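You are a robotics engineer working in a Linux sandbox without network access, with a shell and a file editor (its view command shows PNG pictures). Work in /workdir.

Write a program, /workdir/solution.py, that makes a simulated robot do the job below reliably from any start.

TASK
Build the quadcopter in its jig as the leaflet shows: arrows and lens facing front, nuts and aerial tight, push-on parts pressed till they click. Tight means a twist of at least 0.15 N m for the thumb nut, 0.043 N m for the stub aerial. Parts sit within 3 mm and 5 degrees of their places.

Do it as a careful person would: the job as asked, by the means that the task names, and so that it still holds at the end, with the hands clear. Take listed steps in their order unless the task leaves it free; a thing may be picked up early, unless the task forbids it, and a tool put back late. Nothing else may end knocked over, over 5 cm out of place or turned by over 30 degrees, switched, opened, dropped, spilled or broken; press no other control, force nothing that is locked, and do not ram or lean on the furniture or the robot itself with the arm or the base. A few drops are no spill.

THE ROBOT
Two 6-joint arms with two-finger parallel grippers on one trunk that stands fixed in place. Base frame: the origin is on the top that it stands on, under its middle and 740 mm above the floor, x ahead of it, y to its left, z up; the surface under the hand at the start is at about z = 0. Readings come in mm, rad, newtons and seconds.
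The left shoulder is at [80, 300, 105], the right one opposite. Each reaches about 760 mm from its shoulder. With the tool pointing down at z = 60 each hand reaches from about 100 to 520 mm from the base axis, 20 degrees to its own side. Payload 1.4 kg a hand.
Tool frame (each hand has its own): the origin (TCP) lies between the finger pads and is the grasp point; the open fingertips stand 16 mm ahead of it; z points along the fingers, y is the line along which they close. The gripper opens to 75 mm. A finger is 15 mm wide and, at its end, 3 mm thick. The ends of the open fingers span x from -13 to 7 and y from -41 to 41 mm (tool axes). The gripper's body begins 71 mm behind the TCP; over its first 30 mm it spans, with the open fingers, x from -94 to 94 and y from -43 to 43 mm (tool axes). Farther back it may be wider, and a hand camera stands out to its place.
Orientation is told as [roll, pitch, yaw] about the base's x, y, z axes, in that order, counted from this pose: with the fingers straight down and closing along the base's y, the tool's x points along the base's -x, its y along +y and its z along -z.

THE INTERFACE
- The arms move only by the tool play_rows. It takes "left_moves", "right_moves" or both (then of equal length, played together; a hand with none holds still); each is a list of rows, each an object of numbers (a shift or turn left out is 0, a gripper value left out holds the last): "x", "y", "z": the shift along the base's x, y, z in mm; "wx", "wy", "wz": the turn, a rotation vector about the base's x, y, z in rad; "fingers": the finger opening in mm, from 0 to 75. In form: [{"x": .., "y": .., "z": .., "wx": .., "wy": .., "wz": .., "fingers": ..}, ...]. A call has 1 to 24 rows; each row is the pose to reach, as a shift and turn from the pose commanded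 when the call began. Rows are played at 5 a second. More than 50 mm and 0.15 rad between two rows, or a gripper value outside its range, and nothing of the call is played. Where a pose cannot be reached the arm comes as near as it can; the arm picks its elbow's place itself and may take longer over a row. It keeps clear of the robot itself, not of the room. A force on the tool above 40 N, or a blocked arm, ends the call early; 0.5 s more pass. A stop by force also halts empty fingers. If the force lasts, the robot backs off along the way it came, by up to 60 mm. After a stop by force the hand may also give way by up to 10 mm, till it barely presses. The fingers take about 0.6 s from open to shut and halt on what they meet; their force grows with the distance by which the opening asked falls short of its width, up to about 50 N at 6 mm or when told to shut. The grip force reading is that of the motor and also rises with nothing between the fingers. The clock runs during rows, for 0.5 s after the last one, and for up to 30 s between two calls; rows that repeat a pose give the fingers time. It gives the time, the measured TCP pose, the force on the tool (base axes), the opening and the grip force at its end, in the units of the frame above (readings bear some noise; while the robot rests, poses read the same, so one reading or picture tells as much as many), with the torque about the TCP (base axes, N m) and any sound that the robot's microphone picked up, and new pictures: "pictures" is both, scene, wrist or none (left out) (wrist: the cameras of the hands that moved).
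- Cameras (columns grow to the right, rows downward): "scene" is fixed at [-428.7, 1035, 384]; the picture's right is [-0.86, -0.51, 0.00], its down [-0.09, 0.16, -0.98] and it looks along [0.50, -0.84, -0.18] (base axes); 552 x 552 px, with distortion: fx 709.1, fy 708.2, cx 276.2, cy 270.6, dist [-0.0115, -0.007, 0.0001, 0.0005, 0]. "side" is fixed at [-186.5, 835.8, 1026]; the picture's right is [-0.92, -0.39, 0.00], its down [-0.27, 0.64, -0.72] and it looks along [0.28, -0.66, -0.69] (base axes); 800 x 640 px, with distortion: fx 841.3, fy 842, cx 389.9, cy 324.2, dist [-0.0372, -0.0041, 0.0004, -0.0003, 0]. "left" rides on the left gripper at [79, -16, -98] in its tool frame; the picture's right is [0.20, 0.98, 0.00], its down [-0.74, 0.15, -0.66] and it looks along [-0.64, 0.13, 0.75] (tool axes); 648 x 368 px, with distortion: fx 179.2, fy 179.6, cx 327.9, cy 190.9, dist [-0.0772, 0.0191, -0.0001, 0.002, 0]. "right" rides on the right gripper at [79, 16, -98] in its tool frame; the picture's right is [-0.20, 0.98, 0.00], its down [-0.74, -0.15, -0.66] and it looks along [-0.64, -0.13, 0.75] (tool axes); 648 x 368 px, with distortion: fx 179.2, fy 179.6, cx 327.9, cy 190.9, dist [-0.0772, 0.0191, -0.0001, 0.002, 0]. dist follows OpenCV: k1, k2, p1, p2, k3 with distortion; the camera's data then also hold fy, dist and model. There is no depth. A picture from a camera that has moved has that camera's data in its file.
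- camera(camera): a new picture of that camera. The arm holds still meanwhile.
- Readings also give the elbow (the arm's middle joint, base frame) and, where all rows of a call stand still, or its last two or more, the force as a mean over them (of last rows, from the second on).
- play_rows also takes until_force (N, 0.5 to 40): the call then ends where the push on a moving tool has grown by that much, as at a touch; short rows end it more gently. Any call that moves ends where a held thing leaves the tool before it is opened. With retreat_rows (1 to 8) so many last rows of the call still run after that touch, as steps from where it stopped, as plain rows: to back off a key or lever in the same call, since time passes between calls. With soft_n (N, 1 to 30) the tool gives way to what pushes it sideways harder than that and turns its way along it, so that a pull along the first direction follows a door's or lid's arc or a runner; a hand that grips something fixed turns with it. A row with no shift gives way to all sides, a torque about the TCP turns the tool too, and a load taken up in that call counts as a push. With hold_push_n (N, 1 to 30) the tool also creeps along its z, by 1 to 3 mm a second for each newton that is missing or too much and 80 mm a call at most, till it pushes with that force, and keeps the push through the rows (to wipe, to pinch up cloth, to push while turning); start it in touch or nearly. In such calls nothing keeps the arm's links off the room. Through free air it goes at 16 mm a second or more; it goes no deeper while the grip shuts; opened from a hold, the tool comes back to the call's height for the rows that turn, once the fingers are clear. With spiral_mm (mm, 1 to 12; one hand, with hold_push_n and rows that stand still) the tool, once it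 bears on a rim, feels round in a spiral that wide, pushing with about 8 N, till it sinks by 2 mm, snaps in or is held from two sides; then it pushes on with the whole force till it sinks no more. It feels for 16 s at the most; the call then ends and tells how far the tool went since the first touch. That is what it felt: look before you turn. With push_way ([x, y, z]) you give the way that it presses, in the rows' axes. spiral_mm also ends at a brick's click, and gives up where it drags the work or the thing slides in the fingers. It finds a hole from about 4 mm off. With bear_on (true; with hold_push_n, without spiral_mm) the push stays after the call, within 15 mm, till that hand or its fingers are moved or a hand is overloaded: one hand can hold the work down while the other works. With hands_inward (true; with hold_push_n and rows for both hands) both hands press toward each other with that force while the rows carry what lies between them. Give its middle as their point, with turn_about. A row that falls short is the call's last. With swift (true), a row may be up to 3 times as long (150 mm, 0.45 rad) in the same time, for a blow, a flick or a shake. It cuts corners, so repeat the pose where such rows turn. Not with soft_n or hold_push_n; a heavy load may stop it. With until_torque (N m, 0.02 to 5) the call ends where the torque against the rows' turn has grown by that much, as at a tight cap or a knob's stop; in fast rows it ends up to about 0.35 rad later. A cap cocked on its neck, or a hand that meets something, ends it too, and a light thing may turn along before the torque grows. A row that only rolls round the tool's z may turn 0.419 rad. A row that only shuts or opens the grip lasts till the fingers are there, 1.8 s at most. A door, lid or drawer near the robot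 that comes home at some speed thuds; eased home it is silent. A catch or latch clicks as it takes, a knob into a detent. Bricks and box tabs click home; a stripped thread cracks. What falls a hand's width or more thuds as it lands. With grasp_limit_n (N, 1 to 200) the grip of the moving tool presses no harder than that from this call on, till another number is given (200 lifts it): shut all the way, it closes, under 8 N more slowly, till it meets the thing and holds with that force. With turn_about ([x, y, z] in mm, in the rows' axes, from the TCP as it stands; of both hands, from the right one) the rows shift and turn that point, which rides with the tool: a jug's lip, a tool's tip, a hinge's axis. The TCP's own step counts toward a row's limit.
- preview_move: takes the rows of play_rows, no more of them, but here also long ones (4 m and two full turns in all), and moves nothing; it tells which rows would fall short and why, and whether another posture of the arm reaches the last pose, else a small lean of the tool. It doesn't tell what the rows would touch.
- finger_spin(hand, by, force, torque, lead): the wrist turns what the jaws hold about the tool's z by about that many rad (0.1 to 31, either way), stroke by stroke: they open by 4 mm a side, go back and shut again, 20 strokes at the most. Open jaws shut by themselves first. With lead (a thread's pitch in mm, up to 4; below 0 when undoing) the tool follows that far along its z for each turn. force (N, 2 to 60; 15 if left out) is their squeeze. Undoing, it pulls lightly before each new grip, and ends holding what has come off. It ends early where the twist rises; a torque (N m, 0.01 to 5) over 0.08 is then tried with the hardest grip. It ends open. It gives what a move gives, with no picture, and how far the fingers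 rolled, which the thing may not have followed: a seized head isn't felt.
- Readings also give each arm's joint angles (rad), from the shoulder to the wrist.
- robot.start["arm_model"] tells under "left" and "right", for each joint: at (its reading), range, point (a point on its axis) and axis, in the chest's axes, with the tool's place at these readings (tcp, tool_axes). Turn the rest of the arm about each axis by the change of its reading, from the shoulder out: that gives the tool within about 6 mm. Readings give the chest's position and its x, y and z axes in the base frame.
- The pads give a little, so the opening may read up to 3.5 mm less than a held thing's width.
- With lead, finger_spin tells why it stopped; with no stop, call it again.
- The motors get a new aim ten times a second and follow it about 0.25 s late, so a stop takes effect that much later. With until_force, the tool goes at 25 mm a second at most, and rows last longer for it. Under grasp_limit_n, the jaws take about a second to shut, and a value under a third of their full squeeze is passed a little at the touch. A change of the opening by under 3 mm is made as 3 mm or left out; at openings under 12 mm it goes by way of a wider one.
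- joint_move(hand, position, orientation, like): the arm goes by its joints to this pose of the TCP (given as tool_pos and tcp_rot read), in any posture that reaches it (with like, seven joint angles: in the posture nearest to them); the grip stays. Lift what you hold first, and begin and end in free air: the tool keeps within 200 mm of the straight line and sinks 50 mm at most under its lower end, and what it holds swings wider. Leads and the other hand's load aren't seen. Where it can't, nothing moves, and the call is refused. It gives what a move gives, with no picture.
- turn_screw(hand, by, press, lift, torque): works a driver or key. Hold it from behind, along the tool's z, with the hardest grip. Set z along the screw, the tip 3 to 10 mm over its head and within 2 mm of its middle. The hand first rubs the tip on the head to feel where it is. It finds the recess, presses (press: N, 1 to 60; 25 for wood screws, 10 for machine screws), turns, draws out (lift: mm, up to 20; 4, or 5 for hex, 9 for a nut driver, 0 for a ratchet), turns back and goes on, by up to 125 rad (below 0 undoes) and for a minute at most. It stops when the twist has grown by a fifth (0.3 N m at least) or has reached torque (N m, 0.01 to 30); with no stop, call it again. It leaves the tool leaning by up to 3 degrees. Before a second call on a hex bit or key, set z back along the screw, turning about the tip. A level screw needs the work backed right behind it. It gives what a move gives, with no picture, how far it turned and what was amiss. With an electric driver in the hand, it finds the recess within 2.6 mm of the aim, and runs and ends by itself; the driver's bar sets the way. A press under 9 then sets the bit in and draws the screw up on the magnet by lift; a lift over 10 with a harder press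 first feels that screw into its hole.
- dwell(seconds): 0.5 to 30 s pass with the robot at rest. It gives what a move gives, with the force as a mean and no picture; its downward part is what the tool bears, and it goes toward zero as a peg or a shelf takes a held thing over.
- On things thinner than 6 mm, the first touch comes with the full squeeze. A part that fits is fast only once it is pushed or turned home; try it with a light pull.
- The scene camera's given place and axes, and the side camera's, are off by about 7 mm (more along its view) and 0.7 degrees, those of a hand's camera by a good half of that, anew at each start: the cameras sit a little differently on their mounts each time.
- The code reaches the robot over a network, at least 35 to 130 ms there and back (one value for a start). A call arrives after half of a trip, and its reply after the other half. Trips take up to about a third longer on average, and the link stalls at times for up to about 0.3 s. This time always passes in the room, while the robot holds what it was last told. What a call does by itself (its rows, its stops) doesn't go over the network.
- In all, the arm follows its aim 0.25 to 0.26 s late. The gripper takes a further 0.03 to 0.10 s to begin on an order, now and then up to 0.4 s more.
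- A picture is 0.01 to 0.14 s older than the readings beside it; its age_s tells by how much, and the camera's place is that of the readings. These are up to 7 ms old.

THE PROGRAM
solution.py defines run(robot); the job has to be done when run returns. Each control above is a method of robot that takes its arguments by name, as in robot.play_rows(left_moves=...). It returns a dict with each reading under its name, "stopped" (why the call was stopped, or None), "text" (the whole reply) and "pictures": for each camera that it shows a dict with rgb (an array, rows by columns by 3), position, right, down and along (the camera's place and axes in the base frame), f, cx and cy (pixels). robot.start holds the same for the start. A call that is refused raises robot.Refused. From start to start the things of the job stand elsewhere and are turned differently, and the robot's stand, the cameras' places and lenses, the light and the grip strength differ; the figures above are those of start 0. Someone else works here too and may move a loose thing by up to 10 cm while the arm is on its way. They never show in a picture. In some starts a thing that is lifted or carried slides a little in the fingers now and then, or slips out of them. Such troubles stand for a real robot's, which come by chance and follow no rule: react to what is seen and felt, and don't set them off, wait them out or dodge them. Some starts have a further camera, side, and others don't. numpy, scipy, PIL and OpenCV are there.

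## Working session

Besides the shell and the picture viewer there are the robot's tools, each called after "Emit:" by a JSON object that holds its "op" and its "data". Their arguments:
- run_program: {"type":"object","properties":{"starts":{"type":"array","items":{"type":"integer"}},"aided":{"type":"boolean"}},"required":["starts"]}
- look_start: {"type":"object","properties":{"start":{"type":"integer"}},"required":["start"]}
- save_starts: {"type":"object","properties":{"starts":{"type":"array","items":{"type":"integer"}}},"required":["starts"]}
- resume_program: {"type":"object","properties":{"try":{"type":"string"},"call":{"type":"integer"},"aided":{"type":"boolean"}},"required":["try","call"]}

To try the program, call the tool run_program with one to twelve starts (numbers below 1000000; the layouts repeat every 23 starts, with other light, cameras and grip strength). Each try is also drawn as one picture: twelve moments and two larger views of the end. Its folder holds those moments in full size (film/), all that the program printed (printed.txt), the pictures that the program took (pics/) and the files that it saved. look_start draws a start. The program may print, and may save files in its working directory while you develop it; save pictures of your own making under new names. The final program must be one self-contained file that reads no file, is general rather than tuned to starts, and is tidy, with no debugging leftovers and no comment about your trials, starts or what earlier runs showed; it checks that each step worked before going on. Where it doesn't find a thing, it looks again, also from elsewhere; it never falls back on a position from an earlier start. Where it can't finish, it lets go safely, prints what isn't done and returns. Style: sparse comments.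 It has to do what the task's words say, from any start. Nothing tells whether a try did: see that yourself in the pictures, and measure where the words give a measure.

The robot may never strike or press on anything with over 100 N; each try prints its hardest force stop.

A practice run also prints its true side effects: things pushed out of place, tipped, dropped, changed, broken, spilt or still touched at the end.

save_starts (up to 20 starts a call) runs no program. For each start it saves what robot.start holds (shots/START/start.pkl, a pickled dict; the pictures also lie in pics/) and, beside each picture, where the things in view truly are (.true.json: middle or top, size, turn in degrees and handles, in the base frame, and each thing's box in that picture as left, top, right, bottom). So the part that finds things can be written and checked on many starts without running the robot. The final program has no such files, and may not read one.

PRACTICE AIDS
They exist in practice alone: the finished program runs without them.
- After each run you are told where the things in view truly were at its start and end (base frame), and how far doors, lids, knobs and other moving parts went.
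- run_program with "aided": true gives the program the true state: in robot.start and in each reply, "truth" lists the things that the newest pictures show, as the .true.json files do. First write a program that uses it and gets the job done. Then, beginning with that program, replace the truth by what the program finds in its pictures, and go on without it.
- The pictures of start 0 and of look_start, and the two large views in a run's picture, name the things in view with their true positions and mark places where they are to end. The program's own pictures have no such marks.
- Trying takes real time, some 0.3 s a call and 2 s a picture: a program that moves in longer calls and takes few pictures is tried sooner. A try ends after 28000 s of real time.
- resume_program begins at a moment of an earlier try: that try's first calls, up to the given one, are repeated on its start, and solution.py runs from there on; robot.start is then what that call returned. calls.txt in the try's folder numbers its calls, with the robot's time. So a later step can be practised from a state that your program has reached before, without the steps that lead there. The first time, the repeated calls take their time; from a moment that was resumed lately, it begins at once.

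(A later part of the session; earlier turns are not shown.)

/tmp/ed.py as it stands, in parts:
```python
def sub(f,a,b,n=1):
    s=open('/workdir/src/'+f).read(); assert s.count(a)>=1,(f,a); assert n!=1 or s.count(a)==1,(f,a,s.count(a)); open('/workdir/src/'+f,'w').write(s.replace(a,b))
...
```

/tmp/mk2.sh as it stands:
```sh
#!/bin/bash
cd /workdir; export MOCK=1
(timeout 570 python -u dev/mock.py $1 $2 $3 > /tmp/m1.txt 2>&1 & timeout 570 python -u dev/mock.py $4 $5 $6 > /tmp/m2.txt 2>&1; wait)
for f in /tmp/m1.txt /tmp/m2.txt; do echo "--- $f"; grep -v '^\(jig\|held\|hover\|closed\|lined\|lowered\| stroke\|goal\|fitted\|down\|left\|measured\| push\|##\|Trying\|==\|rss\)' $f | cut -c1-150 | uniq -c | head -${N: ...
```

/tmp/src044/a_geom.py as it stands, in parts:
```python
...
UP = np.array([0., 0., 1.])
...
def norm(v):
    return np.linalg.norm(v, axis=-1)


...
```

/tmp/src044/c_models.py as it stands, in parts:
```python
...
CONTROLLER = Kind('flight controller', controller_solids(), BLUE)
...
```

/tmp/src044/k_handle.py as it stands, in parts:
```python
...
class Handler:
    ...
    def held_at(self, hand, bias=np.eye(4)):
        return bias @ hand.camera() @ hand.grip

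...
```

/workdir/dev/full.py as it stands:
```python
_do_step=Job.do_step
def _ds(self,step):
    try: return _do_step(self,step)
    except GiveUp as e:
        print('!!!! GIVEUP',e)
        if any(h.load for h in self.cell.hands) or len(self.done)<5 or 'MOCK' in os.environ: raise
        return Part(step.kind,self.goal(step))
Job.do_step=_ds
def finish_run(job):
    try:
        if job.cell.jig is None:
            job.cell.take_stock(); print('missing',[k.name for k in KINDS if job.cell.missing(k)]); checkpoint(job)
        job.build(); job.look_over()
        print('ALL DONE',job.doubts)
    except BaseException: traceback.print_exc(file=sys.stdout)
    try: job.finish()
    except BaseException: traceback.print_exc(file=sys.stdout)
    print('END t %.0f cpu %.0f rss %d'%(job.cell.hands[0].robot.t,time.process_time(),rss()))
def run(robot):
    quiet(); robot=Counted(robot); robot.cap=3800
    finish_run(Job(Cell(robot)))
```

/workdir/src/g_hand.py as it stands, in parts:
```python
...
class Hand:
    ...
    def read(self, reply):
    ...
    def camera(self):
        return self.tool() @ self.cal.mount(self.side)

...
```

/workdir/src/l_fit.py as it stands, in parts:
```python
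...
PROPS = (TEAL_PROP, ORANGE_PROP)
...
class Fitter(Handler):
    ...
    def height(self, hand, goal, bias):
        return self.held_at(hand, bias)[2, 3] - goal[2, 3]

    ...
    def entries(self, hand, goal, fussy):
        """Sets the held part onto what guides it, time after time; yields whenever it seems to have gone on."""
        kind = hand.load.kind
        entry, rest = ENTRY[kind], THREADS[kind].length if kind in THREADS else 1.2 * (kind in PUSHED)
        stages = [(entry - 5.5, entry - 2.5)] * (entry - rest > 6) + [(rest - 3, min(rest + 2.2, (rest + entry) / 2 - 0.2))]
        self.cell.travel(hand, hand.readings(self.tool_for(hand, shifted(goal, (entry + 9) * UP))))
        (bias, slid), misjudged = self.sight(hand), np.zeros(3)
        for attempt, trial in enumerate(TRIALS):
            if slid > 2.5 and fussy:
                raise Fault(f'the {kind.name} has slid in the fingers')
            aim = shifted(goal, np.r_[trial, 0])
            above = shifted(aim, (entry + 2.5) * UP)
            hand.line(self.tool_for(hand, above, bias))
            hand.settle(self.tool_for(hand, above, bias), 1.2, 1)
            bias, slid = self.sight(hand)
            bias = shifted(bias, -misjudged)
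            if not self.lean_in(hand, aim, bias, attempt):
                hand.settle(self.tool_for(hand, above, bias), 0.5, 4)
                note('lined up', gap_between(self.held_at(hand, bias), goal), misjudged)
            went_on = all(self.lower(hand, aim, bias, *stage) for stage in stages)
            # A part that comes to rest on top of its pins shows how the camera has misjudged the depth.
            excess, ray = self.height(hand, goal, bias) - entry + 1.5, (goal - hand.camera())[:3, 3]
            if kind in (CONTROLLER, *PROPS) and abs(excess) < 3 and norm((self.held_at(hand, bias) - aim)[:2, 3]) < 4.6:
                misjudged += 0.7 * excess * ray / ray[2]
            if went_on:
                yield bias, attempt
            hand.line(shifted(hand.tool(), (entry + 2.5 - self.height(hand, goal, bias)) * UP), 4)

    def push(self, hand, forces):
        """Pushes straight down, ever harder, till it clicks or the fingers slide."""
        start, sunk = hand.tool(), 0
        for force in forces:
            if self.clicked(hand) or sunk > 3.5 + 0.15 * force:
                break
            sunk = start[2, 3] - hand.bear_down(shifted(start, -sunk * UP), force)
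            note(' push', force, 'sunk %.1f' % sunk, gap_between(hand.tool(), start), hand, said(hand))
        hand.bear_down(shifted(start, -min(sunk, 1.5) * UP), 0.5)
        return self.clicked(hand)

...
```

```bash
cd /workdir; cat dev/mock.py
```

```text
exec(open('dev/lib.py').read()); exec(open('dev/full.py').read())
def cell_for(s):
    if s<8: return load_layout(s)
    c=load_state(glob.glob('runs/02[12]_start%d/ck_*_stock.pkl'%s)[0],None)
    for h in c.hands: h.q=h.aim=PARKED
    return c
class Mock:
    class Refused(Exception): pass
    def __init__(s,layout,seed,trouble):
        s.c=cell_for(layout); s.rng=np.random.default_rng(seed); s.p=trouble; s.t=0
        s.S=pickle.load(open('shots/0/start.pkl','rb'))
        s.T={h:toolT(s.S,h) for h in SIDES}; s.cmd=dict(s.T); s.gap={h:75. for h in SIDES}; s.held={h:None for h in SIDES}; s.F={h:0 for h in SIDES}
        s.parts=s.c.parts; s.seats=[(st.kind,s.c.jig.T@st.seat) for st in STEPS]; s.rays={}
        for p in s.parts: p.turned=0; p.clicked=False; p.fine=skin(p.model.solids,2.5); p.stubborn=s.rng.random()<3*s.p
        s.start=s.reply(None,None,[])
    def reply(s,stopped,heard,pics):
        r=dict(time_s=s.t,stopped=stopped,heard=heard,text='',pictures={h:s.render(h) for h in pics})
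        for h in SIDES:
            r.update({h+'_tool_pos':s.T[h][:3,3],h+'_tcp_rot':Rotation.from_matrix(s.T[h][:3,:3]@DOWN).as_euler('xyz'),h+'_finger_gap':s.gap[h],h+'_force':[0,0,s.F[h]],h+'_torque':[0,0,0],h+'_joint angles':[0]*7})
        return r
    def true(s,h):
        return s.c.cal.tool(h,joints(h,s.T[h]))
    def render(s,h):
        pic=dict(s.S['pictures'][h]); v=View(pic,np.eye(4))
        if h not in s.rays: s.rays[h]=np.float32(v.rays(grid((0,0),v.size,1))).reshape(368,648,3)
        tool=s.true(h); v.T=tool@MOUNT[h]; R=s.rays[h]@np.float32(v.T[:3,:3].T); eye=v.T[:3,3]
        P=np.float32(eye)+R*(-np.float32(eye[2])/np.minimum(R[...,2],-0.02))[...,None]
        im=np.where((s.c.off_table(P).max(-1)<0)[...,None],np.float32(TABLE),np.float32([150,130,110]))
        L=P[...,:2]@rz(s.c.table_turn)[:2,:2]; f,lo,hi=s.c.leaflet
        im[(L[...,0]>f)&(L[...,0]<f+200)&(L[...,1]>lo)&(L[...,1]<hi)]=(200,195,185)
        depth=np.full((368,648),1e5)
        for b in [s.c.jig,*s.parts,Body(gripper_model(round(s.gap[h])),tool)]:
            loc=apply(inv(v.T)@b.T,b.model.corners)
            if loc[:,2].max()<5: continue
            uv=v.pixels(loc); a=np.clip(uv.min(0)-6,0,v.size).astype(int); e=np.clip(uv.max(0)+6,0,v.size).astype(int)
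            if (e<=a).any(): continue
            for y in range(a[1],e[1],40):
                sl=np.s_[y:min(y+40,e[1]),a[0]:e[0]]; w,_,d,col=v.trace([b],np.float64(R[sl].reshape(-1,3))); sh=depth[sl].shape
                m=d.reshape(sh)<depth[sl]; depth[sl][m]=d.reshape(sh)[m]; im[sl][m]=col.reshape(*sh,3)[m]
        pic['rgb']=np.uint8(np.clip(cv2.GaussianBlur(im,(0,0),0.7)+s.rng.normal(0,1.5,im.shape[:2])[...,None],0,255)); return pic
    def seat_of(s,p):
        for k,T in s.seats:
            if k is p.kind and norm((p.T-T)[:2,3])<4 and p.T[2,3]<T[2,3]+25: return T
    def drop(s,p):
        T=s.seat_of(p)
        if T is not None:
            p.T=shifted(p.T,T[:3,3]-p.T[:3,3]+UP*(p.kind in PUSHED and not p.clicked)); return
        if abs(p.middle()-s.c.jig.T[:3,3])[:2].max()<120: p.T=shifted(p.T,np.r_[s.free_spot(p.middle(),200)-p.middle()[:2],0])
        r=int(np.argmax([max(X[2,:3]@p.T[2,:3] for X in ([T] if p.kind.fold else [T@pose(R=rz(a)) for a in np.arange(24)*PI/12])) for T in p.kind.rests]))
        if p.kind.fold: turn=heading(p.T@inv(p.kind.rests[r]))
        else: turn=np.arctan2(p.T[1,2],p.T[0,2])-np.arctan2(p.kind.rests[r][1,2],p.kind.rests[r][0,2])
        p.T=resting(p.kind,r,p.middle(),turn)
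    def free_spot(s,at,r):
        for _ in range(500):
            x=at[:2]+s.rng.uniform(-r,r,2)
            if abs(x-s.c.jig.T[:2,3]).max()>135 and 130<x[0]<430 and abs(x[1])<300 and min(norm(x-q.middle()[:2]) for q in s.parts)>55: return x
        return at[:2]
    def play_rows(s,pictures='none',swift=False,until_torque=None,**moves):
        (name,rows),=moves.items(); h=name[:-6]; assert 1<=len(rows)<=24
        steps=np.array([[0]*6]+[[r[k] for k in ROW_KEYS] for r in rows]); k=3 if swift else 1
        for a,b in zip(steps,steps[1:]):
            if norm(b[:3]-a[:3])>50*k or norm(rotvec(rot(b[3:])@rot(a[3:]).T))>0.15*k: print('MOCK refused',a,b); raise s.Refused('too long')
        T0,stopped,heard=s.cmd[h],None,None
        for row,st in zip(rows,steps[1:]):
            s.t+=0.2; before=s.T[h]; s.cmd[h]=s.T[h]=nudged(T0,st); s.F[h]=0
            q=joints(h,s.T[h])
            if not slack(q)>-0.03: print('MOCK out of range',q); s.cmd[h]=s.T[h]=before; stopped='blocked'; break
            tool=s.true(h)
            if s.held[h]:
                p,G=s.held[h]; T=s.seat_of(p); p.T=tool@G
                if T is None: pen=-apply(p.T,p.model.corners)[:,2].min()
                else:
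                    th=THREADS.get(p.kind); pen=T[2,3]-p.T[2,3]+(max(th.length-p.turned*th.pitch/2/PI,0) if th else 1.2*(p.kind in PUSHED and not p.clicked))
                    if th and pen>-2:
                        p.turned+=max(-gap_between(s.T[h],before)[5],0)
                        if until_torque and p.turned*th.pitch/2/PI>th.length+p.stubborn*1.25*th.length: stopped='torque'
                    if p.kind in PUSHED and not p.clicked and pen*0.6>15 and not p.stubborn: p.clicked=True; heard='snap'
                if pen>0:
                    s.T[h]=shifted(s.T[h],pen*UP); s.F[h]=0.6*pen
                    if pen>4 and p.kind not in THREADS: s.T[h]=before
                    p.T=s.true(h)@G
                elif pen<-30 and T is None and s.rng.random()<s.p/40: print('MOCK slip',p.kind.name); s.held[h]=None; s.gap[h]=0.; s.drop(p); stopped='slipped'
            elif s.gap[h]<9:
                for p in s.parts:
                    pen=p.T[2,3]+p.model.corners[:,2].max()-apply(tool,[0,0,15.8])[2]
                    if p.kind in PUSHED and s.seat_of(p) is not None and norm((p.T[:3,3]-apply(s.c.cal.tool(h,joints(h,before)),[0,0,15.8]))[:2])<8 and pen>0:
                        s.T[h]=before if pen>3 else shifted(s.T[h],pen*UP); s.F[h]=0.6*pen
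                        if pen*0.6>15 and not p.clicked: p.clicked=True; heard='snap'
            if 'fingers' in row:
                g=row['fingers']; assert 0<=g<=75
                if s.held[h] and g>s.gap[h]: p=s.held[h][0]; s.held[h]=None; s.drop(p)
                elif g<s.gap[h] and not s.held[h]:
                    for p in s.parts:
                        L=apply(inv(tool)@p.T,p.fine); L=L[(abs(L[:,0])<6.5)&(L[:,2]<15.8)&(L[:,2]>-12)&(abs(L[:,1])<s.gap[h]/2)]
                        if len(L)>3 and np.ptp(L[:,1])>g+1:
                            p.T=shifted(p.T,-tool[:3,1]*(L[:,1].min()+L[:,1].max())/2); g=np.ptp(L[:,1])-1.2; s.held[h]=p,inv(tool)@p.T; break
                    if g>9 and not s.held[h] and s.rng.random()<s.p:
                        p=min((p for p in s.parts if s.seat_of(p) is None),key=lambda p:norm(p.middle()-tool[:3,3]))
                        p.T=shifted(p.T,np.r_[s.free_spot(p.middle(),80)-p.middle()[:2],0]); print('MOCK moved',p.kind.name)
                if not s.held[h] or g>0: s.gap[h]=g
            if stopped: s.cmd[h]=s.T[h]; break
        s.t+=0.6
        return s.reply(stopped,heard,[h]*(pictures=='wrist'))
_init=Exception.__init__
def _fi(self,*a): _init(self,*a); print('   FAULT',a,' < '.join('%s:%d'%(f.name,f.lineno) for f in traceback.extract_stack()[-2:-7:-1]))
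Fault.__init__=_fi
if __name__=='__main__':
    m=Mock(int(sys.argv[1]),int(sys.argv[2]),float(sys.argv[3])); os.makedirs('/tmp/mock',exist_ok=True); os.chdir('/tmp/mock'); print('rss',rss())
    finish_run(Job(Cell(Counted(m))))
    print('unseated',[p.kind.name for p in m.parts if m.seat_of(p) is None],'unclicked',[p.kind.name for p in m.parts if p.kind in PUSHED and not p.clicked])
```

```bash
cd /workdir; grep -n "ENTRY" src/*.py | head; cat src/j_goals.py; cat /tmp/lat3.py; ls runs | tail -30; grep -h -A12 '^goal' runs/044_start89/log.txt | tail -60 | cut -c1-200
```

```text
src/i_plan.py:121:            fitting = self.costs(hand, ends, grasp, gap + 5 * (self.kind in SCREWED), 30, ENTRY[self.kind] + 8)
src/j_goals.py:19:ENTRY = {ARM: 20.8, BOARD: 15.5, NUT: 13, CONTROLLER: 5.6, DOME: 20.1, BATTERY: 7.9, NOSE: 5.2, PUCK: 10, AERIAL: 5.8,
src/l_fit.py:73:            tools = np.array([self.tool_for(hand, aim @ pose(corner + push * out + (ENTRY[kind] + z) * UP, rot(lean * axis))
src/l_fit.py:101:        entry, rest = ENTRY[kind], THREADS[kind].length if kind in THREADS else 1.2 * (kind in PUSHED)


# ---------------------------------------------------------------- the leaflet

def seat(x, y, z, turn=0.0):
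    return pose((x, y, DECK + z), rz(turn))


# host is the step whose part carries this one; None stands for the base plate.
Step = collections.namedtuple('Step', 'kind seat host', defaults=[None])
ARM_SEATS = [seat(79.9 * a, 79.9 * b, 0, np.arctan2(b, a)) for a, b in CORNERS]
STEPS = ([Step(ARM, T) for T in ARM_SEATS] + [Step(BOARD, seat(0, 0, 5.3))]
         + [Step(NUT, seat(STUD * a, STUD * b, 7.8)) for a, b in CORNERS]
         + [Step(CONTROLLER, seat(0, 0, 18.5), 4), Step(DOME, seat(0, 0, 7.8), 4), Step(BATTERY, seat(68.8, 0, 0)),
            Step(NOSE, seat(-62.7, 0, 0)), Step(PUCK, seat(0, MAST, 0)), Step(AERIAL, seat(0, -MAST, 6.4))]
         + [Step(TEAL_PROP if k % 2 else ORANGE_PROP, T @ pose(20.8 * UP), k) for k, T in enumerate(ARM_SEATS)])
CLAMPED, BOLTED = 6, 9
# How high over its seat a part first meets what guides it.
ENTRY = {ARM: 20.8, BOARD: 15.5, NUT: 13, CONTROLLER: 5.6, DOME: 20.1, BATTERY: 7.9, NOSE: 5.2, PUCK: 10, AERIAL: 5.8,
         TEAL_PROP: 7, ORANGE_PROP: 7}
import glob,re,collections,numpy as np
S=collections.defaultdict(list)
for f in sorted(glob.glob('runs/03[6-9]_*/log.txt')+glob.glob('runs/04*/log.txt')):
    L=open(f).read().split('\n== ')
    for b in L[1:]:
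        name=b.split(' [')[0]; ls=b.split('\n')
        if ' last ' not in ls[0] or not any(l.startswith(' push') for l in ls): continue
        out=[]; n=0
        for i,l in enumerate(ls):
            m=re.search(r'\[(.*?)\]',l)
            if l.startswith('lowered'): low=m.group(1).split()[:3]
            if l.startswith(' push'):
                w=l.split()
                if not ls[i-1].startswith(' push'): out.append('| '+(','.join(low) if ls[i-1].startswith('lowered') else 'ABOVE')); n+=1
                out.append('%s:%s'%(w[1],w[3])+('*' if 'snap' in l else ''))
                if 'snap' in l: S[name].append((int(w[1]),float(low[2]),float(w[3])))
            if l.startswith('fitted'): out.append('LOOK')
        if n>1 or not any('*' in o for o in out): print(f.split('/')[1],name[:6],' '.join(out))
for k,v in S.items():
    v=np.array(v); print(k,collections.Counter(v[:,0]),'low',np.percentile(v[:,1],[0,10,50,90,100]).round(1),'sunk',np.percentile(v[:,2],[0,10,50,90,100]).round(1))
037_start0
038_start0
039_start0
040_start12
040_start17
040_start18
040_start20
040_start21
040_start22
040_start69
040_start70
040_start72
040_start77
040_start8
040_start80
041_start73
042_start73
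043_start73
044_start101
044_start81
044_start82
044_start83
044_start84
044_start85
044_start86
044_start87
044_start88
044_start89
044_start90
044_start91
 stroke turned 8.49 gap 12.5 F [-0.2  0.2  0.3] [-0.01, -0.07, 0.06]  TRUE [[385.0, -140.0, 58.0], -115.0, 0]
 stroke turned 12.58 gap 12.5 F [2.6 0.8 0.4] [0.24, 0.01, 0.03]  TRUE [[385.0, -139.0, 58.0], 10.0, 0]
 stroke turned 16.68 gap 12.3 F [ 2.7 -0.1  1.3] [-0.05, 0.01, 0.04]  TRUE [[385.0, -140.0, 57.0], 135.0, 0]
 stroke turned 18.84 gap 12.3 F [-2.2 -0.3  1.2] [0.0, 0.12, -0.05] stopped in row 3 (right hand): the torque grew by the amount asked; th TRUE [[384.0, -140.0, 57.0], 17.0, 0]
--
goal [459.4   3.9  50.8]
jig #154 sup 0.66 ext 268 [-0.1 -0.3  0.8 -0.1 -0.1  0.1] [ 0.7 -0.5 -0.  -0.  -0.  -1. ]
held #155 sup 0.74 ext 151 match 0.39 shown 0.91 [-0. -0. -0. -0. -0.  0.] [0.94 0.83] slid 0.0
jig #156 sup 0.65 ext 253 [-0.5 -0.4  0.7 -0.2 -0.1  0. ] [ 0.9 -0.5  0.  -0.  -0.  -1.1]
held #157 sup 0.76 ext 151 match 0.41 shown 0.91 [-0.  -0.  -0.  -0.   0.   0.1] [0.97 0.87] slid 0.0
lined up [ 0.5  0.4  7.7  0.1 -0.1  0. ]
lowered [ 1.6  1.2  8.2  0.7 -0.9  0. ] gap 11.8 F [3.5 2.7 4.4]  TRUE None
 stirred [ 3.4  2.   7.7  0.2 -0.5  0.5] gap 11.8 F [1.  0.7 0.8] TRUE None
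lowered [ 3.   2.8  8.   1.  -1.1  0.3] gap 11.8 F [3.5 3.4 4.2]  TRUE None
 stirred [ 5.6  2.5  4.4  1.4 -1.6  0.4] gap 11.8 F [3.  2.3 0.4] TRUE None
lowered [ 5.5  2.5  3.1  0.8 -1.2  0.1] gap 11.8 F [-2.6 -1.5  0.2]  TRUE None
 push 8 sunk -0.4 [-0.4 -0.3 -1.  -0.1  0.1  0.2] gap 11.8 F [0.8 0.9 8.2]  TRUE None
 push 13 sunk -0.1 [-0.4 -0.9 -2.2 -0.4  0.2  0.1] gap 11.8 F [ 0.1 -0.5 12.2]  TRUE None
--
goal [459.4   3.9  50.8]
jig #174 sup 0.65 ext 264 [-0.4  0.1  0.9 -0.  -0.1 -0. ] [ 0.3 -0.2 -0.  -0.  -0.  -0.9]
held #175 sup 0.74 ext 150 match 0.39 shown 0.91 [-0.   0.  -0.  -0.  -0.  -0.1] [0.93 0.81] slid 0.0
jig #176 sup 0.68 ext 234 [-0.5  0.   0.3 -0.  -0.1 -0. ] [ 0.3  0.   0.  -0.  -0.  -0.9]
held #177 sup 0.71 ext 150 match 0.37 shown 0.91 [-0.   0.1  0.  -0.  -0.  -0.1] [0.9  0.83] slid 0.0
lined up [-0.5 -0.5  9.6 -0.2  0.   0.1]
lowered [-0.8 -0.3  1.4  0.2 -0.2 -0.2] gap 11.8 F [1.1 0.7 2.1]  TRUE None
 push 8 sunk 0.2 [-0.4 -1.  -1.6 -0.2 -0.  -0. ] gap 11.8 F [-2.1 -0.6  6.3]  TRUE None
 push 13 sunk 0.6 [-0.4 -1.2 -2.8 -0.5  0.2  0.1] gap 11.8 F [-0.8 -0.4 11.2]  TRUE None
 push 17 sunk 1.5 [-0.8 -1.9 -4.4 -0.6  0.2 -0.1] gap 11.8 F [-0.6 -0.2 17.5] heard: snap TRUE None
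fitted #178 sup 0.78 ext 188 match 0.67 shown 1.00 [-0.6 -0.2  0.2 -0.  -0.2 -0.2]
## step 16 call 1213 t 2273 cpu 131 rss 270
== teal propeller [ 197. -266.] right last cost 0.9 pen 0.0 tilt 0/0 t 2273.3
--
goal [ 463.5 -154.8   50.8]
jig #181 sup 0.46 ext 97 [-0.9  0.9 -0.7 -0.   0.1  0. ] [-0.7  0.2  0.   0.  -0.  -0.1]
held #182 sup 0.67 ext 172 match 0.32 shown 0.90 [-0.   0.   0.   0.   0.  -0.1] [0.83 0.72] slid 0.0
jig #183 sup 0.50 ext 91 [-1.3  1.7 -0.8  0.   0.1  0.1] [-0.7  0.2  0.   0.  -0.  -0.1]
held #184 sup 0.68 ext 172 match 0.32 shown 0.90 [-0.  -0.   0.   0.   0.  -0.1] [0.84 0.73] slid 0.0
lined up [ 0.3 -0.5  9.4  0.  -0.1 -0. ]
lowered [ 0.1  0.3  0.   0.  -0.1 -0. ] gap 11.8 F [1.2 1.3 4.8]  TRUE [[398.0, -258.0, 9.0], 93.0, 0]
 push 8 sunk -0.3 [-0.9  0.3 -0.8  0.1  0.3  0. ] gap 11.8 F [-0.9 -0.6  8.4]  TRUE [[398.0, -258.0, 9.0], 93.0, 0]
 push 13 sunk -0.1 [-1.4  0.1 -1.7  0.1  0.3  0. ] gap 11.8 F [-0.7  0.6 13. ]  TRUE [[398.0, -258.0, 9.0], 93.0, 0]
 push 17 sunk 0.0 [-2.3  0.  -2.3  0.1  0.6  0.1] gap 11.8 F [-0.9 -0.4 16.7]  TRUE [[398.0, -258.0, 9.0], 93.0, 0]
 push 20 sunk 1.0 [-2.8 -0.  -3.8  0.1  0.7  0.1] gap 11.8 F [-1.9 -0.6 18.9] heard: snap TRUE [[398.0, -258.0, 9.0], 93.0, 0]
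fitted #185 sup 0.71 ext 214 match 0.54 shown 1.00 [ 0.  -0.3  0.6  0.2  0.1  0.1]
## step 17 call 1242 t 2317 cpu 135 rss 270
--
goal [300.5   0.4  50.8]
jig #188 sup 0.57 ext 109 [ 0.7 -1.6 -0.6 -0.1 -0.1 -0. ] [ 0.4 -0.8  0.  -0.   0.  -0.6]
held #189 sup 0.77 ext 173 match 0.64 shown 0.91 [ 0. -0.  0. -0.  0.  0.] [1.09 1.01] slid 0.0
jig #190 sup 0.51 ext 92 [ 0.8 -2.  -0.7 -0.1 -0.1 -0. ] [ 0.4 -0.9  0.  -0.   0.  -0.1]
held #191 sup 0.78 ext 173 match 0.64 shown 0.91 [ 0.1 -0.   0.1 -0.   0.  -0. ] [1.1  1.01] slid 0.0
lined up [-0.3 -0.3  9.6 -0.1 -0.  -0.4]
lowered [-0.5 -0.1 -0.3  0.2 -0.3 -0. ] gap 11.8 F [1.4 0.2 2.4]  TRUE [[304.0, -1.0, 61.0], 137.0, 0]
 push 8 sunk 0.1 [ 0.8 -0.9 -1.  -0.4 -0.2  0. ] gap 11.8 F [0.8 0.  7.5]  TRUE [[304.0, -1.0, 61.0], 137.0, 0]
 push 13 sunk 0.4 [ 0.8 -1.3 -1.9 -0.4 -0.4  0. ] gap 11.8 F [-0.9 -0.3 12.5]  TRUE [[304.0, -1.0, 61.0], 137.0, 0]
 push 17 sunk 1.2 [ 1.4 -1.7 -3.2 -0.5 -0.5 -0. ] gap 11.8 F [ 0.5  0.1 15.9] heard: snap TRUE [[304.0, -1.0, 60.0], 137.0, 1]
fitted #192 sup 0.82 ext 198 match 0.66 shown 1.00 [ 0.4 -0.1  0.5 -0.1  0.   0.4]
## step 19 call 1273 t 2378 cpu 147 rss 279
fitted #193 sup 0.67 ext 282 match 0.11 shown 0.33 [ 0.1  0.1 -0.2 -0.1 -0.1 -0.3]
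```

```bash
cd /workdir; python /tmp/lat3.py; cat /tmp/lat2.py; python /tmp/lat2.py | head -70
```

```text
036_start74 flight | 0.2,0.,2.4 8:-0.1 13:0.4 17:0.5 20:0.9 23:1.0 | 0.5,0.2,2.6 8:0.1 13:0.5 17:0.9 20:1.0 23:1.0 | 0.4,-0.4,2.5 8:0.1 13:0.5 17:0.6 20:1.0 23:2.0 | 0.4,-0.3,-0.8 8:0.3 13:0.6 17:1.8* LOOK
044_start82 teal p | 1.6,1.2,3. 8:-0.2 13:-0.0 17:0.1 20:0.0 23:1.5 | 0.1,0.9,3.2 8:0.1 13:0.2 17:0.2 20:0.4 23:1.1 | 3.5,2.4,3.3 8:-0.0 13:0.3 17:0.5 20:0.6 23:2.0 | 0.,-1.2,-2.3 8:0.4 13:0.6 17:1.8* LOOK LOOK LOOK LOOK LOOK LOOK LOOK LOOK LOOK LOOK LOOK LOOK LOOK LOOK LOOK LOOK LOOK LOOK LOOK LOOK
044_start88 nose c | -0.6,-0.6,-0.3 8:0.3 13:0.4 17:0.9 20:2.2 23:3.9 LOOK | ABOVE 9:-0.4 16:-0.3 21:-0.2 25:2.2 29:4.4 33:4.3 | ABOVE 9:-0.2 16:-0.2 21:-0.1 25:1.8 29:4.2 33:4.2 | ABOVE 9:-0.1 16:-0.5 21:-0.4 25:2.0 29:4.4 33:4.5
044_start89 orange | 5.5,2.5,3.1 8:-0.4 13:-0.1 17:-0.2 20:0.3 23:2.2 | 4.8,1.7,1.6 8:-0.3 13:-0.2 17:-0.1 20:0.2 23:1.6 LOOK LOOK LOOK
044_start91 flight | 0.2,0.1,2.6 8:0.2 13:0.5 17:0.7 20:1.3 23:2.0 | -0.4,-0.4,2.9 8:0.5 13:1.0 17:1.5 20:1.9 23:2.1 | 0.5,1.1,2.7 8:0.5 13:0.6 17:1.2 20:1.6 23:2.4 | -0.,0.2,-1.1 8:1.1 13:1.5 17:2.7* LOOK
flight controller Counter({np.float64(17.0): 18, np.float64(20.0): 3}) low [-1.1  0.4  1.4  2.   2.4] sunk [0.2 0.7 1.8 3.1 4.5]
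dome cover Counter({np.float64(20.0): 16, np.float64(17.0): 4, np.float64(23.0): 1}) low [-0.6 -0.5  0.4  1.2  1.9] sunk [-0.5  0.8  2.5  3.2  4.1]
nose camera Counter({np.float64(17.0): 19, np.float64(13.0): 1}) low [-1.   0.1  0.6  1.2  2.3] sunk [-0.4  0.1  1.   2.1  2.7]
positioning puck Counter({np.float64(17.0): 16, np.float64(20.0): 4, np.float64(13.0): 1}) low [-0.3  0.3  0.8  1.   1.4] sunk [-0.4  0.   1.4  2.9  4.3]
orange propeller Counter({np.float64(20.0): 30, np.float64(17.0): 11}) low [-2.3 -1.   0.1  1.2  2.7] sunk [-0.2  0.4  1.5  3.7  6.9]
teal propeller Counter({np.float64(20.0): 29, np.float64(17.0): 12, np.float64(23.0): 1}) low [-2.3 -1.   0.1  1.   2.9] sunk [-0.3  0.6  2.   4.1  5.8]
import glob,re,collections,numpy as np
np.set_printoptions(precision=1,suppress=True,linewidth=250)
for f in sorted(glob.glob('runs/03[3-9]_*/log.txt')+glob.glob('runs/04*/log.txt')):
    L=open(f).read().split('\n== ')
    for b in L[1:]:
        name=b.split(' [')[0]; ls=b.split('\n')
        if ' last ' not in ls[0] or not ('propeller' in name or 'flight' in name): continue
        out=[]
        for i,l in enumerate(ls):
            m=re.search(r'\[(.*?)\]',l)
            if l.startswith('goal'): g=m.group(1)
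            if l.startswith(('lined up','lowered')): out.append(('| ' if l[1]=='i' else '')+'(%s)'%','.join(m.group(1).split()[:3]))
            if 'snap' in l: out.append('SNAP')
            if l.startswith('fitted'): break
        if len(out)>3 and len(out)<40: print(f.split('/')[1],name[:6],ls[0].split(']')[1].split('cost')[0],ls[0].split('tilt')[1].split(' t ')[0],g,'\n     ',' '.join(out))
034_start24 flight  left last   0/0 367.   69.2  48.5 
      | (-1.4,1.1,6.3) (-1.1,0.7,4.5) | (0.2,-0.2,8.7) (-0.5,0.4,4.8) | (1.2,-0.8,8.8) (0.5,0.2,0.9) SNAP
034_start28 teal p  right last   0/0  453.  -156.9   50.8 
      | (-0.3,0.1,9.3) (0.4,0.4,4.) | (0.7,-0.1,11.8) (0.3,-0.,4.9) | (0.5,0.7,9.) (1.8,0.7,4.5) | (0.3,-1.2,9.7) (1.5,-0.7,4.3) | (-0.7,1.1,9.2) (-0.7,0.9,5.) | (0.6,-0.3,9.) (2.7,-0.1,0.1)
034_start30 orange  left last   0/0 458.5 105.2  50.8 
      | (-0.5,1.,6.3) (-0.9,-0.1,3.9) | (0.2,0.,9.6) (-0.1,0.2,4.1) | (1.36,1.69,8.15) (-0.3,1.3,4.4) | (-0.6,-0.8,9.3) (-0.8,-1.7,-1.4) SNAP
034_start30 teal p  right last   9/9 464.3 -54.8  50.8 
      | (-0.2,0.,9.2) (-1.,-0.3,4.5) | (0.1,-0.2,11.9) (-0.3,-1.9,4.2) | (0.28,0.89,9.31) (0.5,0.1,0.1) SNAP
034_start30 orange  right last   0/0 302.6 -59.2  50.8 
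      | (-0.2,-1.1,9.4) (-0.1,-1.4,6.1) | (0.1,-0.6,10.2) (-0.5,-0.8,6.1) | (0.7,1.2,9.7) (1.1,1.5,5.9) | (-1.1,-1.8,9.3) (-0.8,-1.9,6.1) | (-0.4,1.1,9.) (-0.1,0.6,0.8) SNAP
034_start33 teal p  right last   9/9 303.    3.4  50.8 
      | (0.1,0.,10.1) (0.1,0.7,6.) | (-0.4,-0.8,8.1) (-0.3,-0.2,6.) | (-0.2,-0.6,8.2) (-0.7,1.3,6.3) | (-0.3,-0.9,9.2) (-0.5,0.1,6.) | (-0.7,1.1,9.4) (-0.1,1.7,5.9) | (1.,-0.7,8.2) (0.6,-0.3,6.1) | (-0.9,0.1,8.9) (-1.,0.5,6.5) | (1.7,0.1,10.8) (1.5,-0.,6.) | (-0.8,1.9,9.) (-1.6,1.3,3.9) | (1.8,-1.,10.) (2.,-0.4,5.7) | (-2.1,0.3,9.6) (-2.,-0.4,3.8) | (2.6,-0.3,9.1) (2.5,0.1,6.2) | (-1.1,-1.7,9.8) (-1.7,-1.2,3.7) | (1.,2.,10.2) (1.3,2.3,6.)
034_start33 teal p  right last   0/0 303.    3.4  50.8 
      | (-0.2,0.4,9.8) (-0.4,0.2,5.7) | (0.7,0.2,9.9) (-0.,-0.7,6.3) | (0.9,0.8,8.7) (0.5,0.9,5.9) | (-1.3,-0.8,9.8) (-0.8,-1.3,3.4)
034_start36 flight  right last   0/0 376.1 -75.   48.5 
      | (-0.1,-0.1,8.1) (0.2,-0.1,4.3) | (-0.2,-0.3,8.1) (-0.1,0.,4.2) | (0.1,1.2,7.9) (-0.1,0.9,0.2) SNAP
034_start36 orange  right last   18/18 453.6   6.6  50.8 
      | (-1.2,-1.,6.1) (-0.9,-0.9,5.2) | (-0.3,-0.2,8.7) (0.5,0.5,-0.1) SNAP
034_start36 teal p  right last   0/0 295.8   3.   50.8 
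      | (0.2,-0.8,9.7) (-0.4,0.8,4.7) | (-0.3,-0.2,9.8) (0.1,0.3,4.7) | (0.9,1.3,10.2) (-0.5,2.6,4.7) | (-0.6,-1.2,9.7) (-0.1,-2.,2.5)
036_start69 flight  right last   18/18 377.3 -78.6  48.5 
      | (0.03,0.93,8.38) (-1.1,0.1,5.7) (0.8,-0.4,2.) SNAP
036_start69 orange  right last   0/0  299.2 -160.3   50.8 
      | (0.4,-0.2,9.4) (-0.6,-1.1,4.3) (0.8,-0.2,-0.7) SNAP
036_start70 flight  left last   0/0 366.6  70.5  48.5 
      | (0.2,0.7,8.8) (0.2,-0.3,3.6) (0.3,-0.4,1.4) SNAP
036_start72 flight  right last   0/0 323.9  21.9  48.5 
      | (1.2,0.9,8.6) (0.1,-0.6,3.7) (0.9,0.1,0.4) SNAP
036_start72 orange  right last   0/0 242.8 -55.5  50.8 
      | (-0.,0.2,9.4) (-0.,-0.2,3.6) (2.6,0.,-1.) SNAP
036_start73 flight  left last   9/9 386.   12.9  48.5 
      | (-1.1,2.1,6.7) (-0.6,1.3,5.1) (2.2,-1.7,5.9) (-0.6,-0.8,1.9) SNAP
036_start73 teal p  right last   0/0 460.9 -69.9  50.8 
      | (1.4,-0.3,11.) (0.8,0.7,5.5) (3.5,2.3,5.7) (0.8,-1.2,5.2) | (0.4,0.7,10.9) (-0.2,-0.5,0.5) SNAP
036_start74 flight  right last   0/0 370.3 -77.4  48.5 
      | (0.4,-0.1,8.2) (0.2,0.,2.4) | (0.3,-0.4,7.7) (0.5,0.2,2.6) | (0.2,-0.3,8.) (0.4,-0.4,2.5) | (1.5,0.3,8.5) (0.4,-0.3,-0.8) SNAP
036_start74 teal p  right last   9/9  453.6 -154.    50.8 
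      | (0.3,-0.,8.3) (1.1,0.4,4.) (3.3,1.3,4.3) (0.4,-1.,-1.1) SNAP
036_start74 teal p  right last   0/0 292.8   3.8  50.8 
      | (0.1,0.1,9.7) (0.,-0.,4.3) (2.1,1.5,4.7) (0.3,-2.,-1.) SNAP
036_start75 flight  right last   9/9 395.5  21.   48.5 
      | (-0.6,-1.2,6.9) (-0.7,0.4,5.5) (0.5,0.6,2.) SNAP
036_start75 orange  right last   0/0 315.9 -59.5  50.8 
      | (-0.4,0.4,9.6) (-0.1,-0.5,4.5) (1.6,-0.1,-0.4) SNAP
036_start79 flight  right last   0/0 383.8 -75.7  48.5 
      | (-2.1,-1.3,7.1) (-1.2,-0.9,4.5) (0.24,0.09,1.23) SNAP
036_start79 orange  right last   18/18 463.8   4.6  50.8 
      | (-0.2,0.4,11.) (-0.1,0.3,4.9) (2.6,2.2,4.9) (0.3,0.3,-0.8) SNAP
036_start79 orange  right last   0/0  304.8 -155.4   50.8 
      | (0.1,-1.9,8.7) (-0.9,-1.4,5.9) (0.5,-0.7,0.4) SNAP
036_start79 teal p  right last   9/9 306.9   6.7  50.8 
      | (-1.,-0.7,8.2) (-1.6,-0.3,5.7) (1.9,-0.6,1.) SNAP
044_start101 orange  right last   0/0 299.9  -8.2  50.8 
      | (0.2,0.1,10.2) (-0.6,-0.5,4.3) (1.1,-0.8,-0.2) SNAP
044_start81 teal p  right last   9/9 452.5 -57.6  50.8 
      | (0.3,-1.1,10.2) (-0.3,-0.8,4.7) (1.5,1.8,4.3) (0.1,-1.2,-0.8) SNAP
044_start81 orange  right last   0/0 293.6 -60.   50.8 
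      | (-0.3,-0.1,9.2) (-0.6,-0.3,4.1) (0.6,-0.3,-1.) SNAP
044_start82 flight  right last   0/0 376.  -75.8  48.5 
      | (-1.2,0.3,7.5) (-0.3,0.1,4.6) (0.4,0.9,1.3) SNAP
044_start82 teal p  right last   9/9  459.6 -151.9   50.8 
      | (0.3,-0.4,8.1) (0.9,0.5,6.3) (4.5,0.6,6.3) (0.1,-0.8,0.1) SNAP
044_start82 teal p  right last   0/0 297.    3.8  50.9 
      | (1.1,0.3,8.4) (0.7,-0.2,3.5) (1.6,1.2,3.) | (-0.1,0.6,10.1) (0.1,0.9,3.2) | (0.5,0.4,8.5) (-0.6,-0.6,3.4) (3.5,2.4,3.3) | (1.2,-0.2,9.9) (0.,-1.2,-2.3) SNAP
044_start83 teal p  right last   9/9 305.2 102.4  50.8 
      | (2.1,0.2,9.9) (1.1,0.8,5.7) (1.1,3.5,5.2) (-1.,0.5,-0.6) SNAP
044_start84 flight  right last   9/9 374.3  22.3  48.5 
      | (-0.,0.4,8.3) (-0.2,-0.5,4.4) (2.,-0.3,1.1) SNAP
044_start84 teal p  right last   9/9 454.  -56.1  50.8 
      | (0.8,-0.2,10.1) (0.5,1.,4.1) (5.5,0.2,4.2) (-0.7,-0.1,-0.8) SNAP
```

```bash
cd /workdir; cat > /tmp/e.py <<'E'
exec(open('/tmp/ed.py').read())
sub('l_fit.py','''            excess, ray = self.height(hand, goal, bias) - entry + 1.5, (goal - hand.camera())[:3, 3]
            if kind in (CONTROLLER, *PROPS) and abs(excess) < 3 and norm((self.held_at(hand, bias) - aim)[:2, 3]) < 4.6:
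                misjudged += 0.7 * excess * ray / ray[2]
''','''            off, ray = (self.held_at(hand, bias) - aim)[:3, 3], (goal - hand.camera())[:3, 3]
            if kind in (CONTROLLER, *PROPS) and 2.2 < off[2] < entry + 1.5 and norm(off[:2]) < 4.6:
                misjudged += 0.7 * (off[2] - entry + 1.5) * ray / ray[2]
''')
E
python /tmp/e.py; /tmp/mk2.sh 19 2 0.1 16 3 0.1; dev/mk.sh dev/full.py
```

```text
--- /tmp/m1.txt
      1 missing []
      1 MOCK slip motor arm
      1    FAULT ('the motor arm has slipped out',) play:90 < _logged:77 < sweep:102 < travel:141 < put_down:106
      1 MOCK slip thumb nut
      1    FAULT ('the thumb nut has slipped out',) play:90 < _logged:77 < sweep:102 < travel:141 < entries:103
      1 askew [0.1 0.1 0.1 0.1] [-0.1 -0.   0.1 -0. ] [-0.1 -0.  -0.  -0.  -0.   0. ]
     12    FAULT ('the flight controller does not go into its place',) fit_part:264 < _fp:104 < do_step:62 < _ds:3 < build:133
      1 MOCK slip flight controller
      1    FAULT ('the flight controller has slipped out',) play:90 < _logged:77 < sweep:102 < travel:141 < put_down:106
      1 While recovering: the flight controller has slipped out.
      1    FAULT ('the flight controller does not go into its place',) fit_part:264 < _fp:104 < do_step:62 < _ds:3 < build:133
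      1 !!!! GIVEUP the flight controller could not be fitted
      1 Traceback (most recent call last):
      1   File "<string>", line 13, in finish_run
      1   File "/workdir/src/m_job.py", line 133, in build
      1     part = self.do_step(step)
      1   File "<string>", line 3, in _ds
      1   File "/workdir/src/m_job.py", line 77, in do_step
      1     raise GiveUp(f'the {step.kind.name} could not be fitted')
      1 sol.GiveUp: the flight controller could not be fitted
      1 END t 3493 cpu 383 rss 287
      1 unseated ['battery', 'dome cover', 'teal propeller', 'teal propeller', 'orange propeller', 'orange propeller', 'flight controller', 'positioning puck'
--- /tmp/m2.txt
      1 missing []
      1    FAULT ('the fingers have shut on 38 mm, which is not the power board',) take:59 < do_step:60 < _ds:3 < build:133 < finish_run:13
      1 askew [0.1 0.1 0.1 0.3] [-0.1  0.1  0.  -0.1] [-0.1  0.1 -0.   0.  -0.   0. ]
      1    FAULT ('the flight controller does not go into its place',) fit_part:264 < _fp:104 < do_step:62 < _ds:3 < build:133
      2    FAULT ('the dome cover does not go into its place',) fit_part:264 < _fp:104 < do_step:62 < _ds:3 < build:133
      1  lean [-0.2 -0.5  0.6 -0.2  0.  -0. ] gap 54.9 F [0 0 0]
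      1  lean [ 0.5  1.5 -1.2  0.2  0.2  0. ] gap 54.9 F [0 0 0]
      1  lean [-0.1 -0.2  0.4  0.  -0.1  0.1] gap 54.9 F [0 0 0]
      1  lean [-0.2  0.2 -1.   0.1  0.1  0. ] gap 20.8 F [0 0 0]
      1  lean [ 0.8  1.2  1.2 -0.1 -0.2  0. ] gap 20.8 F [0 0 0]
      1  lean [ 0.3 -0.1  0.4  0.1  0.1  0. ] gap 20.8 F [0 0 0]
     13    FAULT ('the teal propeller does not go into its place',) fit_part:264 < _fp:104 < do_step:62 < _ds:3 < build:133
      1 !!!! GIVEUP the teal propeller could not be fitted
      1 Traceback (most recent call last):
      1   File "<string>", line 13, in finish_run
      1   File "/workdir/src/m_job.py", line 133, in build
      1     part = self.do_step(step)
      1   File "<string>", line 3, in _ds
      1   File "/workdir/src/m_job.py", line 77, in do_step
      1     raise GiveUp(f'the {step.kind.name} could not be fitted')
      1 sol.GiveUp: the teal propeller could not be fitted
      1 END t 4520 cpu 536 rss 295
      1 unseated ['teal propeller'] unclicked ['teal propeller']
```

```bash
cd /workdir; cat > /tmp/e.py <<'E'
exec(open('/tmp/ed.py').read())
sub('l_fit.py','-min(sunk, 1.5) * UP','-np.clip(sunk, 0, 1.5) * UP')
E
python /tmp/e.py; /tmp/mk2.sh 19 2 0.1 16 3 0.1; dev/mk.sh dev/full.py
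```

```text
--- /tmp/m1.txt
      1 missing []
      1 MOCK slip motor arm
      1    FAULT ('the motor arm has slipped out',) play:90 < _logged:77 < sweep:102 < travel:141 < put_down:106
      1 MOCK slip thumb nut
      1    FAULT ('the thumb nut has slipped out',) play:90 < _logged:77 < sweep:102 < travel:141 < entries:103
      1 askew [0.1 0.1 0.1 0.1] [-0.1 -0.   0.1 -0. ] [-0.1 -0.  -0.  -0.  -0.   0. ]
      1  lean [-0.6  0.7 -1.5  0.2  0.2  0. ] gap 27.5 F [0 0 0]
      1  lean [-1.  -0.1  0.1  0.2 -0.1  0.1] gap 27.5 F [0 0 0]
      1  lean [-0.4  0.5 -0.   0.   0.1  0. ] gap 27.5 F [0 0 0]
      1  lean [-0.6  0.8 -1.2  0.1  0.1  0. ] gap 20.7 F [0 0 0]
      1  lean [-0.8  0.5  1.1 -0.2 -0.1 -0. ] gap 20.7 F [0 0 0]
      1  lean [ 0.3  1.   0.2  0.1  0.1 -0. ] gap 20.7 F [0 0 0]
      1 MOCK slip orange propeller
      1    FAULT ('the orange propeller has slipped out',) play:90 < _logged:77 < sweep:102 < travel:141 < entries:103
      1 !!!! GIVEUP no orange propeller is to be found
      1 Traceback (most recent call last):
      1   File "<string>", line 13, in finish_run
      1   File "/workdir/src/m_job.py", line 133, in build
      1     part = self.do_step(step)
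      1   File "<string>", line 3, in _ds
      1   File "/workdir/src/m_job.py", line 57, in do_step
      1     (part, leg), home = self.choose(step), step.kind not in (*PUSHED, *THREADS)
      1                         ~~~~~~~~~~~^^^^^^
      1   File "/workdir/src/m_job.py", line 30, in choose
      1     raise GiveUp(f'no {step.kind.name} is {"within reach" if plans else "to be found"}')
      1 sol.GiveUp: no orange propeller is to be found
      1 END t 2723 cpu 281 rss 306
      1 unseated ['teal propeller'] unclicked ['teal propeller', 'orange propeller']
--- /tmp/m2.txt
      1 missing []
      1    FAULT ('the fingers have shut on 38 mm, which is not the power board',) take:59 < do_step:60 < _ds:3 < build:133 < finish_run:13
      1 askew [0.1 0.1 0.1 0.3] [-0.1  0.1  0.  -0.1] [-0.1  0.1 -0.   0.  -0.   0. ]
      1  lean [ 0.  -0.   0.5 -0.  -0.1 -0. ] gap 54.9 F [0 0 0]
      1  lean [ 0.4  1.3 -1.2  0.1  0.3 -0. ] gap 54.9 F [0 0 0]
      1  lean [-0.1 -0.2  0.4 -0.  -0.1  0. ] gap 54.9 F [0 0 0]
      1  lean [-0.2  0.1 -1.   0.1  0.1  0. ] gap 20.8 F [0 0 0]
      1  lean [ 0.8  1.2  1.2 -0.1 -0.2  0. ] gap 20.8 F [0 0 0]
      1  lean [ 0.3 -0.1  0.3  0.1  0.1  0. ] gap 20.8 F [0 0 0]
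      1 MOCK moved teal propeller
      1    FAULT ('the teal propeller is not where it was',) take:54 < do_step:60 < _ds:3 < build:133 < finish_run:13
      1 ALL DONE []
      1 END t 1935 cpu 214 rss 287
      1 unseated [] unclicked []
```

```bash
cd /workdir; grep -h "Trying again\|While" runs/0[34]*/log.txt | sed 's/[0-9]\+/N/g' | sort | uniq -c | sort -rn; grep -l "slipped" runs/0[34]*/log.txt; grep -B12 -A3 "MOCK slip orange" /tmp/m1.txt | cut -c1-150
```

```text
     90 Trying again: something has been moved.
     26 Trying again: the left arm was held up on its way.
     17 While recovering: the right arm was held up on its way.
     15 Trying again: the right arm was held up on its way.
     12 Trying again: the dome cover does not go into its place.
     11 Trying again: the right hand has met something.
      9 While recovering: there is no place to put the flight controller down.
      7 Trying again: the left hand has met something.
      6 Trying again: the motor arm has slipped out.
      4 While recovering: the left arm was held up on its way.
      4 Trying again: the positioning puck does not go into its place.
      4 Trying again: the nose camera does not go into its place.
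      4 Trying again: the fingers have shut on N mm, which is not the thumb nut.
      3 Trying again: the motor arm has slid in the fingers.
      3 Trying again: the battery has slid in the fingers.
      2 Trying again: there is no place to put the flight controller down.
      2 Trying again: the thumb nut has slid in the fingers.
      2 Trying again: the right arm has no free way.
      2 Trying again: the motor arm is not where it was.
      2 Trying again: the dome cover has slid in the fingers.
      1 While recovering: the left arm cannot reach there.
      1 Trying again: the thumb nut is not where it was.
      1 Trying again: the teal propeller does not go into its place.
      1 Trying again: the stub aerial does not go into its place.
      1 Trying again: the orange propeller is not where it was.
      1 Trying again: the nose camera is not where it was.
      1 Trying again: the left arm has no free way.
      1 Trying again: the left arm cannot reach there.
      1 Trying again: the flight controller has slid in the fingers.
      1 Trying again: the battery does not go into its place.
      1 Trying again: a move was refused: row N steps farther than a row can; nothing moved.
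runs/034_start34/log.txt
runs/034_start36/log.txt
runs/036_start72/log.txt
runs/044_start86/log.txt
runs/044_start90/log.txt
held #140 sup 0.97 ext 150 match 0.92 shown 0.85 [ 0.  0. -0.  0.  0. -0.] [1.43 1.31] slid 0.0
jig #141 sup 0.79 ext 88 [ 0.2 -0.3  0.   0.1 -0.  -0. ] [ 0.1 -0.  -0.  -0.  -0.  -0.1]
held #142 sup 0.97 ext 150 match 0.92 shown 0.85 [ 0.  0. -0.  0.  0. -0.] [1.43 1.31] slid 0.0
lined up [ 0.2  0.9 11.1  0.4 -0.2 -0.1] [0. 0. 0.]
lowered [ 0.2 -0.1  1.1 -0.1  0.   0.1] gap 10.9 F [0.  0.  2.8] 
 push 8 sunk -1.4 [0. 0. 0. 0. 0. 0.] gap 10.9 F [ 0.   0.  15.4] 
fitted #143 sup 0.97 ext 205 match 0.91 shown 1.00 [-0.   0.1 -0.1  0.1 -0.  -0. ]
## step 17 call 986 t 2033 cpu 186 rss 294
== orange propeller [ 414. -375.] right last cost 0.4 pen 0.0 tilt 0/0 t 2032.8000000001925
hover #144 sup 0.98 ext 205 match 0.86 shown 1.00 [-0.   0.1 -0.  -0.   0.   0.1] gap 26.0 F [0 0 0]
closed #145 sup 0.96 ext 139 match 0.89 shown 0.86 [-0.   0.1 -0.   0.   0.   0.1] gap 10.9 F [0 0 0] [ 1.  -0.5  1.7 -0.1 -0.2  0. ]
goal [261.  -57.3  50.8]
MOCK slip orange propeller
   FAULT ('the orange propeller has slipped out',) play:90 < _logged:77 < sweep:102 < travel:141 < entries:103
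Trying again: the orange propeller has slipped out.
!!!! GIVEUP no orange propeller is to be found
```

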